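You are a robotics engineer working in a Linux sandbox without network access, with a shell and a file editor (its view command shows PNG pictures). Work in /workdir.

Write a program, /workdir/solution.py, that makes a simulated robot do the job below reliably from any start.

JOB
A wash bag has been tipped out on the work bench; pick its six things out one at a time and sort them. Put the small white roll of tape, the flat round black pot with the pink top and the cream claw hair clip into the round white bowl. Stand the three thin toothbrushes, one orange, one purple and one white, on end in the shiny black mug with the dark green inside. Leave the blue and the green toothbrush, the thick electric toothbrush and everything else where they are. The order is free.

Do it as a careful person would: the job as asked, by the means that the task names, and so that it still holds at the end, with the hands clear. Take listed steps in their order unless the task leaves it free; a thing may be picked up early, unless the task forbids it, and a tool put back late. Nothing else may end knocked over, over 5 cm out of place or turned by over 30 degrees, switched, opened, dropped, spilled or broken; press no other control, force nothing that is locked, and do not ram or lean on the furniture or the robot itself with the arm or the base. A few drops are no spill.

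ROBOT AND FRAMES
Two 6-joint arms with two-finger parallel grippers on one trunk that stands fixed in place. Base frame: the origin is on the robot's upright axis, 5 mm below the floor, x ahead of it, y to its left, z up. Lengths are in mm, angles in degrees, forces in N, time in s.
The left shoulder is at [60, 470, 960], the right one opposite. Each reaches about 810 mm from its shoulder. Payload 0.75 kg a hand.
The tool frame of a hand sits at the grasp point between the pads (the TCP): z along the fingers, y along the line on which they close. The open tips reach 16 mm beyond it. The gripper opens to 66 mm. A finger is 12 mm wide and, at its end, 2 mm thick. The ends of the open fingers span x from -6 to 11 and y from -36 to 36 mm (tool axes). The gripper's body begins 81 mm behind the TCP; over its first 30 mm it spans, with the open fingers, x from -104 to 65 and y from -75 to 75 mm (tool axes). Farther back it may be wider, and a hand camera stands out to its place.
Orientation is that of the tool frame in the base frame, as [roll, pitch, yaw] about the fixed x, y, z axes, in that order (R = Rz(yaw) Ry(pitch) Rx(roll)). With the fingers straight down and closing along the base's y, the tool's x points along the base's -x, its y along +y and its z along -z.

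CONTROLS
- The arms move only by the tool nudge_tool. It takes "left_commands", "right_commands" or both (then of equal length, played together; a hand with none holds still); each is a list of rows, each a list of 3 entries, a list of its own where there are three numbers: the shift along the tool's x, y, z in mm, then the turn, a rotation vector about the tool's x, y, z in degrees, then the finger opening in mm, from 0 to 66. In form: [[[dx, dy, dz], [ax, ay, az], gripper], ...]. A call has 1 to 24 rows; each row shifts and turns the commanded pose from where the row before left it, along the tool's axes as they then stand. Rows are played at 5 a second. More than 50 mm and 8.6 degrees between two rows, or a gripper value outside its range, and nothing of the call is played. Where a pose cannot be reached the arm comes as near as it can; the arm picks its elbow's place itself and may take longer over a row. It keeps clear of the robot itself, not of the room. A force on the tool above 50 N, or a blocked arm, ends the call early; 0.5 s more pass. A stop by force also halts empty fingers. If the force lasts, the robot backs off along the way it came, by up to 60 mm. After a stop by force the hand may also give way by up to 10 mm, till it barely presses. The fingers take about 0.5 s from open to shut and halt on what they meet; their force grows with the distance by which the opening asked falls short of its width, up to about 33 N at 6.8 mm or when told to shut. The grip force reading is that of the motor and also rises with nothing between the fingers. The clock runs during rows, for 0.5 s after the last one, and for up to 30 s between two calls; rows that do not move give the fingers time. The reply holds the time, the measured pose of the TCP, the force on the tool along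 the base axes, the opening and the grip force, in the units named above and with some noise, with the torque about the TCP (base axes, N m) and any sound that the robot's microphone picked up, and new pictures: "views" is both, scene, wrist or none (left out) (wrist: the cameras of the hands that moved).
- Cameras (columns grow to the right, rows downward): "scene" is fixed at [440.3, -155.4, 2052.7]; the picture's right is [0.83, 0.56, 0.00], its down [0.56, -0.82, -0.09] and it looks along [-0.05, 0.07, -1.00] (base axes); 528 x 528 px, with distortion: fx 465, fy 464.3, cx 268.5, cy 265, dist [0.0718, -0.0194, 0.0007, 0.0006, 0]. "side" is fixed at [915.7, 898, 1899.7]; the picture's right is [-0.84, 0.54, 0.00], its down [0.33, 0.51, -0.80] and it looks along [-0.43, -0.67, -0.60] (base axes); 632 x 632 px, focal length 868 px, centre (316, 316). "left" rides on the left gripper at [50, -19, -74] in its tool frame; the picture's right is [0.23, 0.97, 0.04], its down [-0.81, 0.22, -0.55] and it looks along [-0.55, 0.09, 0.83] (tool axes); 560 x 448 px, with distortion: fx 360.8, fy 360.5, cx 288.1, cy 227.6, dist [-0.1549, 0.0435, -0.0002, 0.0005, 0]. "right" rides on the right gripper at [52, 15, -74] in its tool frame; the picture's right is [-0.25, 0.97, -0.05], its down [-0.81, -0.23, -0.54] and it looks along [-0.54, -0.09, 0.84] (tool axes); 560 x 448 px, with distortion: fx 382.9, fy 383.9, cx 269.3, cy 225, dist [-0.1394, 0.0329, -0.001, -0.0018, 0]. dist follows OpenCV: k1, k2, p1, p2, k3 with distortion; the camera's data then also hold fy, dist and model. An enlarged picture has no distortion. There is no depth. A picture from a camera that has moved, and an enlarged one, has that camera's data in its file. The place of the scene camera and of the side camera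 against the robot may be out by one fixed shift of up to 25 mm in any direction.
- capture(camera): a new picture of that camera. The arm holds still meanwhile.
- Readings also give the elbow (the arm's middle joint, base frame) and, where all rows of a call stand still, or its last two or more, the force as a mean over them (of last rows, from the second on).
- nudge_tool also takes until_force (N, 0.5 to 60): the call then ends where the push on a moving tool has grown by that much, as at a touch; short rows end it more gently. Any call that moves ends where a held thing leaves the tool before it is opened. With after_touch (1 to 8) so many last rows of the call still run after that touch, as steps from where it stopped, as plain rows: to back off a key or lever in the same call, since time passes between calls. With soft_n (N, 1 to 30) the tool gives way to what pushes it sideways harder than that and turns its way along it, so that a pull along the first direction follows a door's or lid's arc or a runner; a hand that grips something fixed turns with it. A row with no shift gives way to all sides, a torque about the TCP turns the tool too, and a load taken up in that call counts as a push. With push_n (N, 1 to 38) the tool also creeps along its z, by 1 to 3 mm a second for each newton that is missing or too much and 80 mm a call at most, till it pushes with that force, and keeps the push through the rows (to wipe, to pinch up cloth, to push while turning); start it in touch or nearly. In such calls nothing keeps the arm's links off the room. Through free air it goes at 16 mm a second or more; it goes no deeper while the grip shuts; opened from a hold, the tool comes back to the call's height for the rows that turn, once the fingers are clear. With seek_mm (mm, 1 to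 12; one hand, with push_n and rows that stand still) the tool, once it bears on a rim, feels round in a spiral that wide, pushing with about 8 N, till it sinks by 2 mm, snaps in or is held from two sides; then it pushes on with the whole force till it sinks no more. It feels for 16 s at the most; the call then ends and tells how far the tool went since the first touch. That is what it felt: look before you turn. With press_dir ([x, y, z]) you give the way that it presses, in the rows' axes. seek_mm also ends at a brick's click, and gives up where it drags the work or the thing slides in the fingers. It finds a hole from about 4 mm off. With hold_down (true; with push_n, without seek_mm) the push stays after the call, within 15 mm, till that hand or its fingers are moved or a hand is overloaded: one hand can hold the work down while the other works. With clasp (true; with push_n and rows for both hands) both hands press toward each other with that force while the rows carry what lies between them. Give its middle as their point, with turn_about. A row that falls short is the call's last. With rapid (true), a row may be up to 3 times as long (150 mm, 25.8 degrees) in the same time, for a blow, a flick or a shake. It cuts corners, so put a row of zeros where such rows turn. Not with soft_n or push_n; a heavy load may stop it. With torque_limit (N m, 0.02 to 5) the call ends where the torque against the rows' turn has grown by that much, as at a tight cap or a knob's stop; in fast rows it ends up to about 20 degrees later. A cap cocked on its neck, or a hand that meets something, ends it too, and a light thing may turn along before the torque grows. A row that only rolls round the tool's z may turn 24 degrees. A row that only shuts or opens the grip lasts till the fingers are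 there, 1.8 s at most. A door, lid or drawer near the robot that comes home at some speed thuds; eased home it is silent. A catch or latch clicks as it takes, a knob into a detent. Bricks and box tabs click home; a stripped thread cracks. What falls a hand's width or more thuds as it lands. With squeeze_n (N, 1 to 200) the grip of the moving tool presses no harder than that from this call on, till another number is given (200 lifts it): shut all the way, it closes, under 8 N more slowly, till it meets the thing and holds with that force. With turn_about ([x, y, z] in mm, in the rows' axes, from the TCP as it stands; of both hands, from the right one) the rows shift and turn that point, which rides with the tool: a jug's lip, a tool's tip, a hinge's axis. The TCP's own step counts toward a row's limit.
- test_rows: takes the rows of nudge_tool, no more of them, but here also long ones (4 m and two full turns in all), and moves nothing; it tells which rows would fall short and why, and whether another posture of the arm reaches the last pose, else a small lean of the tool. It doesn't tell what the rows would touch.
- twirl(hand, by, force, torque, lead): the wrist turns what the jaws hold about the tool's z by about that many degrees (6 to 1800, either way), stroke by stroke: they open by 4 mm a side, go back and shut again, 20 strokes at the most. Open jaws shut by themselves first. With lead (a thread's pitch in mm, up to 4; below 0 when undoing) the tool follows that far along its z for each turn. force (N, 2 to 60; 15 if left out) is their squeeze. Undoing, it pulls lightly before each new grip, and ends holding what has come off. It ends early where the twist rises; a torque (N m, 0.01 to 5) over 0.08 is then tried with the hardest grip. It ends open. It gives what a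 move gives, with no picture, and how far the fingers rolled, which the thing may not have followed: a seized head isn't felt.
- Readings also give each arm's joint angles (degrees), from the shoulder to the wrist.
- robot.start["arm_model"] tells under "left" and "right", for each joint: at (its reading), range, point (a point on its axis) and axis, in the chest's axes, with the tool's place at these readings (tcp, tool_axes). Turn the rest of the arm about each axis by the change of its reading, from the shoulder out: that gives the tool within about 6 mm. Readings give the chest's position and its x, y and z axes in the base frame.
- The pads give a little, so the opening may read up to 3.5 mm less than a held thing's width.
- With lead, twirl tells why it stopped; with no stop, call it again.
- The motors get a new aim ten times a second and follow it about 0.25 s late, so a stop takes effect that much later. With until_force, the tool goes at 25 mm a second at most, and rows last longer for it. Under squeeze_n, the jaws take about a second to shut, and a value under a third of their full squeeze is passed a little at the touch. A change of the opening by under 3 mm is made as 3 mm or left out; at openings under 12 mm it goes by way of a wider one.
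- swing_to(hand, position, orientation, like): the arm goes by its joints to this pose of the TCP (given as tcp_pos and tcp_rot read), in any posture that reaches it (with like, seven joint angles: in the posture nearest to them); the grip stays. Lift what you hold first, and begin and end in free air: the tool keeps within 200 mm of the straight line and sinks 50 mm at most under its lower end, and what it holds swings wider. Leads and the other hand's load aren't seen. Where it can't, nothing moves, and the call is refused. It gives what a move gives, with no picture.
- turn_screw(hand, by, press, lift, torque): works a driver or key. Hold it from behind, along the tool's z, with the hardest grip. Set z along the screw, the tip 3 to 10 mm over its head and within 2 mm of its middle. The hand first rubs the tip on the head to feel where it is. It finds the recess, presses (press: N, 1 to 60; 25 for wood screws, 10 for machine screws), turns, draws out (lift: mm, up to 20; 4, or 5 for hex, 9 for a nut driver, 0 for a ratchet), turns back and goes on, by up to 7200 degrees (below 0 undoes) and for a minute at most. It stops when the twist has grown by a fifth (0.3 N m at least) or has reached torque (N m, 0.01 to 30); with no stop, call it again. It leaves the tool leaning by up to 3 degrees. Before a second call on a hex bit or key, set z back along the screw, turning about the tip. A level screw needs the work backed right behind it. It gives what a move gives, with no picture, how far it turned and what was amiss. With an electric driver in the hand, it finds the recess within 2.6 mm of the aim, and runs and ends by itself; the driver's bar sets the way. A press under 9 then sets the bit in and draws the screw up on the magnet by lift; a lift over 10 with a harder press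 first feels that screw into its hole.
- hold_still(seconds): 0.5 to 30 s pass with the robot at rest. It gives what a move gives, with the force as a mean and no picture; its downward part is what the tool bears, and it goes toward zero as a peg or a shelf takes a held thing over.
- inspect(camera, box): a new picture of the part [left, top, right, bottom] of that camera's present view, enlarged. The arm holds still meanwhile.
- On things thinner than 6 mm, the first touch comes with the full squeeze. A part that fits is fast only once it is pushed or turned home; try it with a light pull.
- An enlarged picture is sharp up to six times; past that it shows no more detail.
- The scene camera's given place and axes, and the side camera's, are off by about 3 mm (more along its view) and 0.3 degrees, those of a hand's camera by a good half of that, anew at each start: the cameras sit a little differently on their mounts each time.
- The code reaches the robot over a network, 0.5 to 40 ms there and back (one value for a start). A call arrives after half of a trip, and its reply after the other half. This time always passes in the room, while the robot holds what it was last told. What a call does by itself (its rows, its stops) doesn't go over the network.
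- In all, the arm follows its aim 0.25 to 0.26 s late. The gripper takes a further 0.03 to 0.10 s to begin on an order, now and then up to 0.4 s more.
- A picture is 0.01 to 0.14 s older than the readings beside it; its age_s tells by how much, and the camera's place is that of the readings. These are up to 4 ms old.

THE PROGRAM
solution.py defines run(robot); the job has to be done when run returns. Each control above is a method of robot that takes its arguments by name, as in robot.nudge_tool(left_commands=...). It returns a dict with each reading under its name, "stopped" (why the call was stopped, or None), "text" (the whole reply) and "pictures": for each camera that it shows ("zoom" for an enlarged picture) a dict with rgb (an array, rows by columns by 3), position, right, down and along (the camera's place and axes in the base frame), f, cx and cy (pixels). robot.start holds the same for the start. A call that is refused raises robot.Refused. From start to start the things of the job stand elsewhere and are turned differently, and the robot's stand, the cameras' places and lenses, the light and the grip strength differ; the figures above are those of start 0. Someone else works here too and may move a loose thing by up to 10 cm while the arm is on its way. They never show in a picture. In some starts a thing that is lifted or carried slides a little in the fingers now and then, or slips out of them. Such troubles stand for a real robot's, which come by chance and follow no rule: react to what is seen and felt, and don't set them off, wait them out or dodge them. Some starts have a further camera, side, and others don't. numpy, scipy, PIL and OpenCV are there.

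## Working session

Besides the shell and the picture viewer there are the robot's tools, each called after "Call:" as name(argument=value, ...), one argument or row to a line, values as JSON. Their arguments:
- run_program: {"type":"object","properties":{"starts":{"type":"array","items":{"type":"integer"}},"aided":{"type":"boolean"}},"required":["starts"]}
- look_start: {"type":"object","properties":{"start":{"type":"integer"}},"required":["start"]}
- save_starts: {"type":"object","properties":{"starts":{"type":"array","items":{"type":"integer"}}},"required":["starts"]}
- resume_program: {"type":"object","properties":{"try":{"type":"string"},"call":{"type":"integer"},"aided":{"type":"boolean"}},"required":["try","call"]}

Start 0 reads:
clock: 0.0
left_tcp_pos: [300.3, 470.3, 1157.8]
left_tcp_rot: [180.0, -0.3, 180.0]
left_force: [0.9, -0.2, -0.4]
left_wrist_torque: [0.02, 0.03, 0.01]
left_opening: 66.1
left_gripper_force: 0.0
left_joint angles: [-0.1, -19.3, 0.0, 90.9, 0.0, 108.8, -0.2]
left_elbow: [17.0, 469.9, 1262.9]
right_tcp_pos: [285.6, -210.7, 1203.5]
right_tcp_rot: [-179.5, -0.4, -180.0]
right_force: [0.2, 1.4, 0.7]
right_wrist_torque: [0.02, 0.0, 0.01]
right_opening: 66.1
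right_gripper_force: 0.1
right_joint angles: [49.0, 5.1, 0.0, 54.9, 0.0, 120.6, 48.9]
right_elbow: [116.1, -405.0, 1254.0]
chest position: [0.1, -0.1, 960.1]
chest axes: [[1.0, -0.0001, 0.0], [0.0001, 1.0, 0.0], [0.0, 0.0, 1.0]]
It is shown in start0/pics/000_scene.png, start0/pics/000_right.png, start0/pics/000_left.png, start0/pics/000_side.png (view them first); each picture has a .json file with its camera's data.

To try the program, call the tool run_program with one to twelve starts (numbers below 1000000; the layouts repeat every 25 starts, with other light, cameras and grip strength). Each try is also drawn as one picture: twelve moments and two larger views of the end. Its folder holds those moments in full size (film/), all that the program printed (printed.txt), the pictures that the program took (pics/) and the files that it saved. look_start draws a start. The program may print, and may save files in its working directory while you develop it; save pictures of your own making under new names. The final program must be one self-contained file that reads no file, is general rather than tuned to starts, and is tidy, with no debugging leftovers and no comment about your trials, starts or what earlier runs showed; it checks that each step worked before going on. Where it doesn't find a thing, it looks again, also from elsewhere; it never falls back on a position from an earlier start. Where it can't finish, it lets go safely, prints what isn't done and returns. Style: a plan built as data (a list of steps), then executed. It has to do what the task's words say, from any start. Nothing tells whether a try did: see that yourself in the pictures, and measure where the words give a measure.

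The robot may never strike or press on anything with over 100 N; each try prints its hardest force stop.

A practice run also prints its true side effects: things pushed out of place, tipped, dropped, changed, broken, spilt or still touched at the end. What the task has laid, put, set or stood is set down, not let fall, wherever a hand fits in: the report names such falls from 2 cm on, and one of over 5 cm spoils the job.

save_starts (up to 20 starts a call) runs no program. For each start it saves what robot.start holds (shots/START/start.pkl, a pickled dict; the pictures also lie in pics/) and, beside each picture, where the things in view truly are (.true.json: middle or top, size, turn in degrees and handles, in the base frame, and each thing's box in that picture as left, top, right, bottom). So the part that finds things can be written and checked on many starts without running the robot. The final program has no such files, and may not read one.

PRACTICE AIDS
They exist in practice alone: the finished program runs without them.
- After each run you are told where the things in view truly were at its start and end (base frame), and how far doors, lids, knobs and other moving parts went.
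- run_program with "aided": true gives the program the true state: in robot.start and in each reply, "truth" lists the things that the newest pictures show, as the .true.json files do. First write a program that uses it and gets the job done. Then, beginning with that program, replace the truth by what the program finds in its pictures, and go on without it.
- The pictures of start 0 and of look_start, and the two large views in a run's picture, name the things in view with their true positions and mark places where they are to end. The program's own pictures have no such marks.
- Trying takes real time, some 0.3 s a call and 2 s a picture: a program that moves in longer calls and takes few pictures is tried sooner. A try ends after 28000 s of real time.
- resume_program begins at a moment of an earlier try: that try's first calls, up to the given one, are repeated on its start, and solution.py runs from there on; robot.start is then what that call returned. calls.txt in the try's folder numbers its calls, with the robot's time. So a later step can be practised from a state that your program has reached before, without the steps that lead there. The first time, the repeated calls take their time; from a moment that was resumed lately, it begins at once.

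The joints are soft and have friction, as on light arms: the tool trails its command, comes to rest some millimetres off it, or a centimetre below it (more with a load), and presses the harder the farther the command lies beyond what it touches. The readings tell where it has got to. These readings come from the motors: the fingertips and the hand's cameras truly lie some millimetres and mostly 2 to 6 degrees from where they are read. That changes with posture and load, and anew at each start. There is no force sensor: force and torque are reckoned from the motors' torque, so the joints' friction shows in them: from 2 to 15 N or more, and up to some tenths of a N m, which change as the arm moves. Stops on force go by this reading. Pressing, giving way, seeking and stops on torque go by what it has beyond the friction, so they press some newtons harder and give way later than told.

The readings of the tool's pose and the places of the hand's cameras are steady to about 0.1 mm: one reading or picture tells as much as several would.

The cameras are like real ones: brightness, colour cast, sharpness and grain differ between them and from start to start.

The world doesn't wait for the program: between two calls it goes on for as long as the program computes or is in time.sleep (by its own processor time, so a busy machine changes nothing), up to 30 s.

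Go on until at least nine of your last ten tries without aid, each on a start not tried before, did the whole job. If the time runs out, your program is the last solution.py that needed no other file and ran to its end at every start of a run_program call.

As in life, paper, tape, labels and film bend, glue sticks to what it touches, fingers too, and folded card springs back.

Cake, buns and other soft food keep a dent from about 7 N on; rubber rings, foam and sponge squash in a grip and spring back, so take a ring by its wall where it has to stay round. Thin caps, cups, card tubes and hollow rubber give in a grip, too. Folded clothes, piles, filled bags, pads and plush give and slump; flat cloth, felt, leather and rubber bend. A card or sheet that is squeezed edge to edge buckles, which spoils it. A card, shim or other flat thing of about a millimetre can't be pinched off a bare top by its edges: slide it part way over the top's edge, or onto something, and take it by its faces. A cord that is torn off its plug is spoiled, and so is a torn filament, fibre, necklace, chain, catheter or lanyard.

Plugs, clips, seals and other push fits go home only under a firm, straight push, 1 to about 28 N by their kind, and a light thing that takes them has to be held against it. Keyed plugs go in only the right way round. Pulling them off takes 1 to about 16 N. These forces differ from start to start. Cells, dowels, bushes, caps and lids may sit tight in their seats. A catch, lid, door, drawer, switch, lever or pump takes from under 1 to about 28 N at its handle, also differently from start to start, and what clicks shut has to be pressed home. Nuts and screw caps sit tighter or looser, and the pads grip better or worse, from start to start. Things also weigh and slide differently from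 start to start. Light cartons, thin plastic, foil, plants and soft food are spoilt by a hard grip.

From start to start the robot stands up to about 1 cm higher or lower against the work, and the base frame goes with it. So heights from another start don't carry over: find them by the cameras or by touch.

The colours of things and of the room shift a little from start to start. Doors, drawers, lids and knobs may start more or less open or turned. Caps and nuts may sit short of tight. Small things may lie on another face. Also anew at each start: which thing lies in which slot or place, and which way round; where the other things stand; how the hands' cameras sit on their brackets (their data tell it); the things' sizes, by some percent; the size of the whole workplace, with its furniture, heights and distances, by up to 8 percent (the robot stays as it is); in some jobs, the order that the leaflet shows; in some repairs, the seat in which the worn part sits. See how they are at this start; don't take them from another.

```bash
cd /workdir; ls -laR . | head -50; for f in start0/pics/*.json; do echo $f; cat $f; echo; done; nproc; free -g; python3 -V; pip list 2>/dev/null
```

```text
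.:
total 16
drwxr-xr-x  4 agent agent 4096 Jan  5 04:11 .
drwxr-xr-x 22 root  root  4096 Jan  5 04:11 ..
drwxr-xr-x  2 agent agent 4096 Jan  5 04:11 pics
drwxr-xr-x  3 agent agent 4096 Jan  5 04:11 start0

./pics:
total 8
drwxr-xr-x 2 agent agent 4096 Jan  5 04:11 .
drwxr-xr-x 4 agent agent 4096 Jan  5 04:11 ..

./start0:
total 12
drwxr-xr-x 3 agent agent 4096 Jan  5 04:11 .
drwxr-xr-x 4 agent agent 4096 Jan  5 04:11 ..
drwxr-xr-x 2 agent agent 4096 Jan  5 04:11 pics

./start0/pics:
total 1700
drwxr-xr-x 2 agent agent   4096 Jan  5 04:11 .
drwxr-xr-x 3 agent agent   4096 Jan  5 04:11 ..
-rw-r--r-- 1 agent agent    276 Jan  1  1970 000_left.json
-rw-r--r-- 1 agent agent 330412 Jan  1  1970 000_left.png
-rw-r--r-- 1 agent agent    276 Jan  1  1970 000_right.json
-rw-r--r-- 1 agent agent 344121 Jan  1  1970 000_right.png
-rw-r--r-- 1 agent agent    271 Jan  1  1970 000_scene.json
-rw-r--r-- 1 agent agent 425866 Jan  1  1970 000_scene.png
-rw-r--r-- 1 agent agent    196 Jan  1  1970 000_side.json
-rw-r--r-- 1 agent agent 607671 Jan  1  1970 000_side.png
start0/pics/000_left.json
{"position": [251.2, 450.3, 1232.0], "right": [-0.2297, 0.9723, -0.0418], "down": [0.8095, 0.2148, 0.5465], "along": [0.5403, 0.0917, -0.8364], "f": 360.8, "cx": 288.1, "cy": 227.6, "fy": 360.5, "dist": [-0.1549, 0.0435, -0.0002, 0.0005, 0], "model": "radial", "age_s": 0.046}
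start0/pics/000_right.json
{"position": [235.3, -194.1, 1278.7], "right": [0.2475, 0.968, 0.0427], "down": [0.8103, -0.2309, 0.5385], "along": [0.5312, -0.0986, -0.8415], "f": 382.9, "cx": 269.3, "cy": 225.0, "fy": 383.9, "dist": [-0.1394, 0.0329, -0.001, -0.0018, 0], "model": "radial", "age_s": 0.051}
start0/pics/000_scene.json
{"position": [440.3, -155.4, 2052.7], "right": [0.828, 0.5607, 0.0], "down": [0.5587, -0.825, -0.085], "along": [-0.0477, 0.0704, -0.9964], "f": 465.0, "cx": 268.5, "cy": 265.0, "fy": 464.3, "dist": [0.0718, -0.0194, 0.0007, 0.0006, 0], "model": "radial", "age_s": 0.038}
start0/pics/000_side.json
{"position": [915.7, 898.0, 1899.7], "right": [-0.8391, 0.5439, 0.0], "down": [0.3287, 0.5071, -0.7968], "along": [-0.4334, -0.6686, -0.6043], "f": 868.2, "cx": 316.0, "cy": 316.0, "age_s": 0.049}
2
               total        used        free      shared  buff/cache   available
Mem:               3           0           3           0           0           3
Swap:              0           0           0
Python 3.13.15
```

View /workdir/start0/pics/000_scene.png

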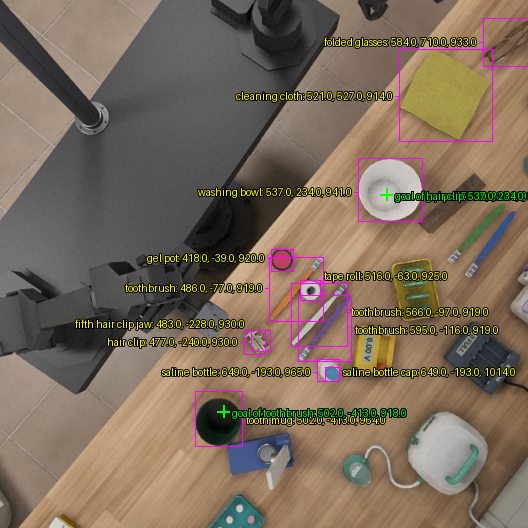

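View /workdir/start0/pics/000_right.png

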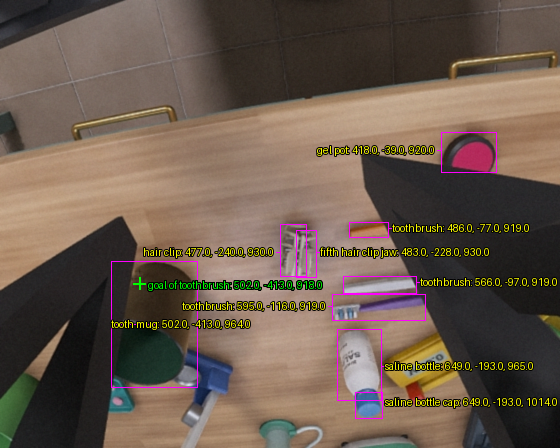

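View /workdir/start0/pics/000_left.png

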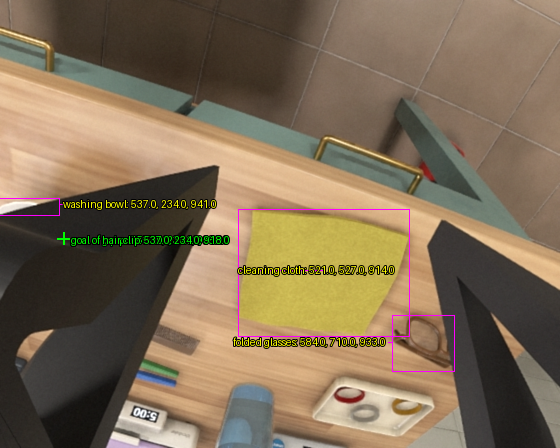

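View /workdir/start0/pics/000_side.png

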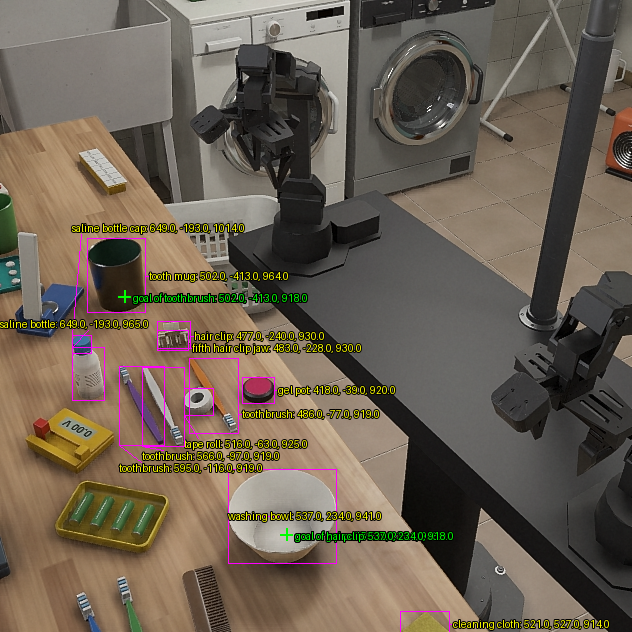

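Call:
save_starts(
  starts=[0,1,2,3,4,5,6,7,8,9,10,11,12,13,14,15,16,17,18,19],
)

```text
shots/0: start.pkl, pics/000_scene.true.json, pics/000_right.true.json, pics/000_left.true.json, pics/000_side.true.json
shots/1: start.pkl, pics/000_scene.true.json, pics/000_right.true.json, pics/000_left.true.json, pics/000_side.true.json
shots/2: start.pkl, pics/000_scene.true.json, pics/000_right.true.json, pics/000_left.true.json, pics/000_side.true.json
shots/3: start.pkl, pics/000_scene.true.json, pics/000_right.true.json, pics/000_left.true.json, pics/000_side.true.json
shots/4: start.pkl, pics/000_scene.true.json, pics/000_right.true.json, pics/000_left.true.json, pics/000_side.true.json
shots/5: start.pkl, pics/000_scene.true.json, pics/000_right.true.json, pics/000_left.true.json, pics/000_side.true.json
shots/6: start.pkl, pics/000_scene.true.json, pics/000_right.true.json, pics/000_left.true.json, pics/000_side.true.json
shots/7: start.pkl, pics/000_scene.true.json, pics/000_right.true.json, pics/000_left.true.json, pics/000_side.true.json
shots/8: start.pkl, pics/000_scene.true.json, pics/000_right.true.json, pics/000_left.true.json, pics/000_side.true.json
shots/9: start.pkl, pics/000_scene.true.json, pics/000_right.true.json, pics/000_left.true.json, pics/000_side.true.json
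shots/10: start.pkl, pics/000_scene.true.json, pics/000_right.true.json, pics/000_left.true.json, pics/000_side.true.json
shots/11: start.pkl, pics/000_scene.true.json, pics/000_right.true.json, pics/000_left.true.json, pics/000_side.true.json
shots/12: start.pkl, pics/000_scene.true.json, pics/000_right.true.json, pics/000_left.true.json, pics/000_side.true.json
shots/13: start.pkl, pics/000_scene.true.json, pics/000_right.true.json, pics/000_left.true.json, pics/000_side.true.json
shots/14: start.pkl, pics/000_scene.true.json, pics/000_right.true.json, pics/000_left.true.json, pics/000_side.true.json
shots/15: start.pkl, pics/000_scene.true.json, pics/000_right.true.json, pics/000_left.true.json, pics/000_side.true.json
shots/16: start.pkl, pics/000_scene.true.json, pics/000_right.true.json, pics/000_left.true.json, pics/000_side.true.json
shots/17: start.pkl, pics/000_scene.true.json, pics/000_right.true.json, pics/000_left.true.json, pics/000_side.true.json
shots/18: start.pkl, pics/000_scene.true.json, pics/000_right.true.json, pics/000_left.true.json, pics/000_side.true.json
shots/19: start.pkl, pics/000_scene.true.json, pics/000_right.true.json, pics/000_left.true.json, pics/000_side.true.json
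```

```bash
cd /workdir; ls; ls shots/0 shots/0/*; cat shots/0/pics/*scene*.true.json; python3 -c "import cv2, scipy, numpy, PIL; print(cv2.__version__, scipy.__version__, numpy.__version__)"; python3 -c "import torch" ; python3 -c "import sklearn"; python3 -c "import matplotlib"; which gcc g++ cc
```

```text
pics
shots
start0
shots/0/start.pkl

shots/0:
pics
start.pkl

shots/0/pics:
000_left.json
000_left.png
000_left.true.json
000_right.json
000_right.png
000_right.true.json
000_scene.json
000_scene.png
000_scene.true.json
000_side.json
000_side.png
000_side.true.json
{"time_s": 0.0, "things": [{"name": "tape roll", "centre": [516.0, -63.0, 925.0], "size": [46.0, 46.0, 18.0], "yaw": 78.0, "tilt": 13, "foot_top_z": [910.0, 939.0], "box": [300, 280, 320, 300]}, {"name": "washing bowl", "centre": [537.0, 234.0, 941.0], "size": [146.0, 146.0, 60.0], "yaw": -5.0, "tilt": 0, "foot_top_z": [911.0, 971.0], "box": [358, 158, 422, 221]}, {"name": "gel pot", "centre": [418.0, -39.0, 920.0], "size": [53.0, 53.0, 18.0], "yaw": 81.0, "tilt": 0, "foot_top_z": [911.0, 929.0], "box": [271, 249, 293, 271]}, {"name": "hair clip", "centre": [477.0, -240.0, 930.0], "size": [56.0, 27.0, 39.0], "yaw": 162.0, "tilt": 0, "foot_top_z": [911.0, 950.0], "box": [244, 330, 265, 354]}, {"name": "toothbrush", "centre": [566.0, -97.0, 919.0], "size": [194.0, 15.0, 16.0], "yaw": 82.0, "tilt": 0, "foot_top_z": [911.0, 927.0], "box": [291, 283, 347, 346]}, {"name": "tooth mug", "centre": [502.0, -413.0, 964.0], "size": [99.0, 99.0, 106.0], "yaw": -167.0, "tilt": 0, "foot_top_z": [911.0, 1017.0], "box": [195, 391, 242, 446]}, {"name": "toothbrush", "centre": [595.0, -116.0, 919.0], "size": [194.0, 15.0, 16.0], "yaw": -95.0, "tilt": 0, "foot_top_z": [911.0, 927.0], "box": [298, 295, 351, 361]}, {"name":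 "toothbrush", "centre": [486.0, -77.0, 919.0], "size": [194.0, 15.0, 16.0], "yaw": 84.0, "tilt": 0, "foot_top_z": [911.0, 927.0], "box": [269, 257, 323, 321]}, {"name": "cleaning cloth", "centre": [521.0, 527.0, 914.0], "corners": [[434.0, 603.0, 914.0], [448.0, 438.0, 915.0], [613.0, 449.0, 914.0], [599.0, 614.0, 914.0]], "top_z": 917.0, "own_corners": [[613.0, 449.0, 914.0], [599.0, 614.0, 914.0], [434.0, 603.0, 914.0], [448.0, 438.0, 915.0]], "lies_open": 1.0, "box": [399, 49, 492, 141]}, {"name": "fifth hair clip jaw", "centre": [483.0, -228.0, 930.0], "moves": "turns", "axis": [0.95, -0.3, 0.0], "pivot": [479.0, -235.0, 934.0], "now": -0.0, "shut_open": [0.0, 45.0], "box": [251, 330, 270, 351]}, {"name": "saline bottle cap", "centre": [649.0, -193.0, 1014.0], "size": [27.0, 27.0, 16.0], "yaw": -41.0, "tilt": 0, "foot_top_z": [1006.0, 1022.0], "box": [325, 367, 339, 381]}, {"name": "folded glasses", "centre": [584.0, 710.0, 933.0], "size": [145.0, 52.0, 43.0], "yaw": -105.0, "tilt": 0, "foot_top_z": [911.0, 954.0], "box": [483, 18, 536, 66]}, {"name": "saline bottle", "centre": [649.0, -193.0, 965.0], "size": [42.0, 42.0, 107.0], "yaw": -41.0, "tilt": 0, "foot_top_z": [911.0, 1018.0], "box": [317, 359, 339, 381]}]}4.12.0 1.16.1 2.3.5Traceback (most recent call last):
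  File "<string>", line 1, in <module>
    import torch
ModuleNotFoundError: No module named 'torch'
Traceback (most recent call last):
  File "<string>", line 1, in <module>
    import sklearn
ModuleNotFoundError: No module named 'sklearn'
Traceback (most recent call last):
  File "<string>", line 1, in <module>
    import matplotlib
ModuleNotFoundError: No module named 'matplotlib'
which: no gcc in (/usr/local/sbin:/usr/local/bin:/usr/sbin:/usr/bin:/sbin:/bin)
which: no g++ in (/usr/local/sbin:/usr/local/bin:/usr/sbin:/usr/bin:/sbin:/bin)
which: no cc in (/usr/local/sbin:/usr/local/bin:/usr/sbin:/usr/bin:/sbin:/bin)
```

Call:
save_starts(
  starts=[20,21,22,23,24,25,26,27,28,29,30,31,32,33,34,35,36,37,38,39],
)

```text
shots/20: start.pkl, pics/000_scene.true.json, pics/000_right.true.json, pics/000_left.true.json, pics/000_side.true.json
shots/21: start.pkl, pics/000_scene.true.json, pics/000_right.true.json, pics/000_left.true.json, pics/000_side.true.json
shots/22: start.pkl, pics/000_scene.true.json, pics/000_right.true.json, pics/000_left.true.json, pics/000_side.true.json
shots/23: start.pkl, pics/000_scene.true.json, pics/000_right.true.json, pics/000_left.true.json, pics/000_side.true.json
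shots/24: start.pkl, pics/000_scene.true.json, pics/000_right.true.json, pics/000_left.true.json, pics/000_side.true.json
shots/25: start.pkl, pics/000_scene.true.json, pics/000_right.true.json, pics/000_left.true.json, pics/000_side.true.json
shots/26: start.pkl, pics/000_scene.true.json, pics/000_right.true.json, pics/000_left.true.json, pics/000_side.true.json
shots/27: start.pkl, pics/000_scene.true.json, pics/000_right.true.json, pics/000_left.true.json, pics/000_side.true.json
shots/28: start.pkl, pics/000_scene.true.json, pics/000_right.true.json, pics/000_left.true.json, pics/000_side.true.json
shots/29: start.pkl, pics/000_scene.true.json, pics/000_right.true.json, pics/000_left.true.json, pics/000_side.true.json
shots/30: start.pkl, pics/000_scene.true.json, pics/000_right.true.json, pics/000_left.true.json, pics/000_side.true.json
shots/31: start.pkl, pics/000_scene.true.json, pics/000_right.true.json, pics/000_left.true.json, pics/000_side.true.json
shots/32: start.pkl, pics/000_scene.true.json, pics/000_right.true.json, pics/000_left.true.json, pics/000_side.true.json
shots/33: start.pkl, pics/000_scene.true.json, pics/000_right.true.json, pics/000_left.true.json, pics/000_side.true.json
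shots/34: start.pkl, pics/000_scene.true.json, pics/000_right.true.json, pics/000_left.true.json, pics/000_side.true.json
shots/35: start.pkl, pics/000_scene.true.json, pics/000_right.true.json, pics/000_left.true.json, pics/000_side.true.json
shots/36: start.pkl, pics/000_scene.true.json, pics/000_right.true.json, pics/000_left.true.json, pics/000_side.true.json
shots/37: start.pkl, pics/000_scene.true.json, pics/000_right.true.json, pics/000_left.true.json, pics/000_side.true.json
shots/38: start.pkl, pics/000_scene.true.json, pics/000_right.true.json, pics/000_left.true.json, pics/000_side.true.json
shots/39: start.pkl, pics/000_scene.true.json, pics/000_right.true.json, pics/000_left.true.json, pics/000_side.true.json
```

```bash
cd /workdir; cat > /tmp/a.py <<'E'
import pickle, numpy as np
d=pickle.load(open('shots/0/start.pkl','rb'))
for k,v in d.items():
    if k=='pictures':
        for c,p in v.items(): print(c,{a:(b if a!='rgb' else (type(b),b.shape,b.dtype)) for a,b in p.items()})
    else: print(k,':',v)
E
python3 /tmp/a.py
cat > /tmp/m.py <<'E'
import cv2,numpy as np
for g in range(0,25,9):
    ims=[cv2.imread(f'/workdir/shots/{i}/pics/000_scene.png') for i in range(g,g+9)]
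    print([i.shape for i in ims])
    ims=[cv2.resize(i,(560,560)) for i in ims]
    for k,i in enumerate(ims): cv2.putText(i,str(g+k),(5,25),0,0.8,(0,255,255),2)
    cv2.imwrite(f'/workdir/pics/m{g}.png',np.vstack([np.hstack(ims[r*3:r*3+3]) for r in range(3)]))
E
python3 /tmp/m.py
```

```text
stopped : None
text : clock: 0.0
left_tcp_pos: [300.3, 470.3, 1157.8]
left_tcp_rot: [180.0, -0.3, 180.0]
left_force: [0.9, -0.2, -0.4]
left_wrist_torque: [0.02, 0.03, 0.01]
left_opening: 66.1
left_gripper_force: 0.0
left_joint angles: [-0.1, -19.3, 0.0, 90.9, 0.0, 108.8, -0.2]
left_elbow: [17.0, 469.9, 1262.9]
right_tcp_pos: [285.6, -210.7, 1203.5]
right_tcp_rot: [-179.5, -0.4, -180.0]
right_force: [0.2, 1.4, 0.7]
right_wrist_torque: [0.02, 0.0, 0.01]
right_opening: 66.1
right_gripper_force: 0.1
right_joint angles: [49.0, 5.1, 0.0, 54.9, 0.0, 120.6, 48.9]
right_elbow: [116.1, -405.0, 1254.0]
chest position: [0.1, -0.1, 960.1]
chest axes: [[1.0, -0.0001, 0.0], [0.0001, 1.0, 0.0], [0.0, 0.0, 1.0]]
clock : 0.0
left_tcp_pos : [300.3, 470.3, 1157.8]
left_tcp_rot : [180.0, -0.3, 180.0]
left_force : [0.9, -0.2, -0.4]
left_wrist_torque : [0.02, 0.03, 0.01]
left_opening : 66.1
left_gripper_force : 0.0
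left_joint angles : [-0.1, -19.3, 0.0, 90.9, 0.0, 108.8, -0.2]
left_elbow : [17.0, 469.9, 1262.9]
right_tcp_pos : [285.6, -210.7, 1203.5]
right_tcp_rot : [-179.5, -0.4, -180.0]
right_force : [0.2, 1.4, 0.7]
right_wrist_torque : [0.02, 0.0, 0.01]
right_opening : 66.1
right_gripper_force : 0.1
right_joint angles : [49.0, 5.1, 0.0, 54.9, 0.0, 120.6, 48.9]
right_elbow : [116.1, -405.0, 1254.0]
chest position : [0.1, -0.1, 960.1]
chest axes : [[1.0, -0.0001, 0.0], [0.0001, 1.0, 0.0], [0.0, 0.0, 1.0]]
scene {'position': array([ 440.3, -155.4, 2052.7]), 'right': array([0.828 , 0.5607, 0.    ]), 'down': array([ 0.5587, -0.825 , -0.085 ]), 'along': array([-0.0477,  0.0704, -0.9964]), 'f': 465.0, 'cx': 268.5, 'cy': 265.0, 'fy': 464.3, 'dist': array([ 0.0718, -0.0194,  0.0007,  0.0006,  0.    ]), 'model': 'radial', 'age_s': 0.038, 'rgb': (<class 'numpy.ndarray'>, (528, 528, 3), dtype('uint8'))}
right {'position': array([ 235.3, -194.1, 1278.7]), 'right': array([0.2475, 0.968 , 0.0427]), 'down': array([ 0.8103, -0.2309,  0.5385]), 'along': array([ 0.5312, -0.0986, -0.8415]), 'f': 382.9, 'cx': 269.3, 'cy': 225.0, 'fy': 383.9, 'dist': array([-0.1394,  0.0329, -0.001 , -0.0018,  0.    ]), 'model': 'radial', 'age_s': 0.051, 'rgb': (<class 'numpy.ndarray'>, (448, 560, 3), dtype('uint8'))}
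left {'position': array([ 251.2,  450.3, 1232. ]), 'right': array([-0.2297,  0.9723, -0.0418]), 'down': array([0.8095, 0.2148, 0.5465]), 'along': array([ 0.5403,  0.0917, -0.8364]), 'f': 360.8, 'cx': 288.1, 'cy': 227.6, 'fy': 360.5, 'dist': array([-0.1549,  0.0435, -0.0002,  0.0005,  0.    ]), 'model': 'radial', 'age_s': 0.046, 'rgb': (<class 'numpy.ndarray'>, (448, 560, 3), dtype('uint8'))}
side {'position': array([ 915.7,  898. , 1899.7]), 'right': array([-0.8391,  0.5439,  0.    ]), 'down': array([ 0.3287,  0.5071, -0.7968]), 'along': array([-0.4334, -0.6686, -0.6043]), 'f': 868.2, 'cx': 316.0, 'cy': 316.0, 'age_s': 0.049, 'rgb': (<class 'numpy.ndarray'>, (632, 632, 3), dtype('uint8'))}
arm_model : {'left': {'at': [-0.07, -19.32, 0.0, 90.91, -0.01, 108.79, -0.15], 'range': [[-175.0, 175.0], [-104.0, 70.0], [0.0, 0.0], [2.0, 178.0], [-175.0, 175.0], [-105.0, 126.0], [-175.0, 175.0]], 'point': [[60.0, 470.0, -48.0], [60.0, 470.0, 0.0], [60.0, 470.0, 0.0], [17.0, 469.9, 302.8], [206.7, 470.2, 366.0], [301.6, 470.3, 397.5], [300.9, 470.3, 292.8]], 'axis': [[0.0, 0.0, -1.0], [-0.0013, 1.0, 0.0], [0.0, 0.0, 0.0], [-0.0013, 1.0, 0.0], [-0.9489, -0.0012, -0.3157], [-0.0013, 1.0, 0.0001], [0.0068, -0.0001, 1.0]], 'slides': [False, False, False, False, False, False, False], 'tcp': [300.3, 470.3, 197.8], 'tool_axes': [[-1.0, 0.0005, 0.006], [0.0005, 1.0, 0.0001], [-0.006, 0.0001, -1.0]]}, 'right': {'at': [49.02, 5.11, 0.0, 54.95, -0.04, 120.6, 48.93], 'range': [[-175.0, 175.0], [-104.0, 70.0], [0.0, 0.0], [2.0, 178.0], [-175.0, 175.0], [-105.0, 126.0], [-175.0, 175.0]], 'point': [[60.0, -470.0, -48.1], [60.0, -470.0, 0.0], [60.0, -470.0, 0.0], [116.4, -405.0, 293.5], [230.1, -274.2, 393.3], [286.9, -208.8, 443.2], [286.2, -209.7, 338.5]], 'axis': [[0.0, 0.0, 1.0], [-0.7549, 0.6558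, 0.0], [0.0, 0.0, 0.0], [-0.7549, 0.6558, 0.0], [0.5683, 0.6541, 0.4991], [-0.7547, 0.6561, -0.0006], [-0.0071, -0.009, -0.9999]], 'slides': [False, False, False, False, False, False, False], 'tcp': [285.6, -210.6, 243.5], 'tool_axes': [[-1.0, -0.0003, 0.0063], [-0.0004, 1.0, -0.009], [-0.0063, -0.009, -0.9999]]}}
[(528, 528, 3), (528, 528, 3), (528, 528, 3), (528, 528, 3), (528, 528, 3), (528, 528, 3), (528, 528, 3), (528, 528, 3), (528, 528, 3)]
[(528, 528, 3), (528, 528, 3), (528, 528, 3), (528, 528, 3), (528, 528, 3), (528, 528, 3), (528, 528, 3), (528, 528, 3), (528, 528, 3)]
[(528, 528, 3), (528, 528, 3), (528, 528, 3), (528, 528, 3), (528, 528, 3), (528, 528, 3), (528, 528, 3), (528, 528, 3), (528, 528, 3)]
```

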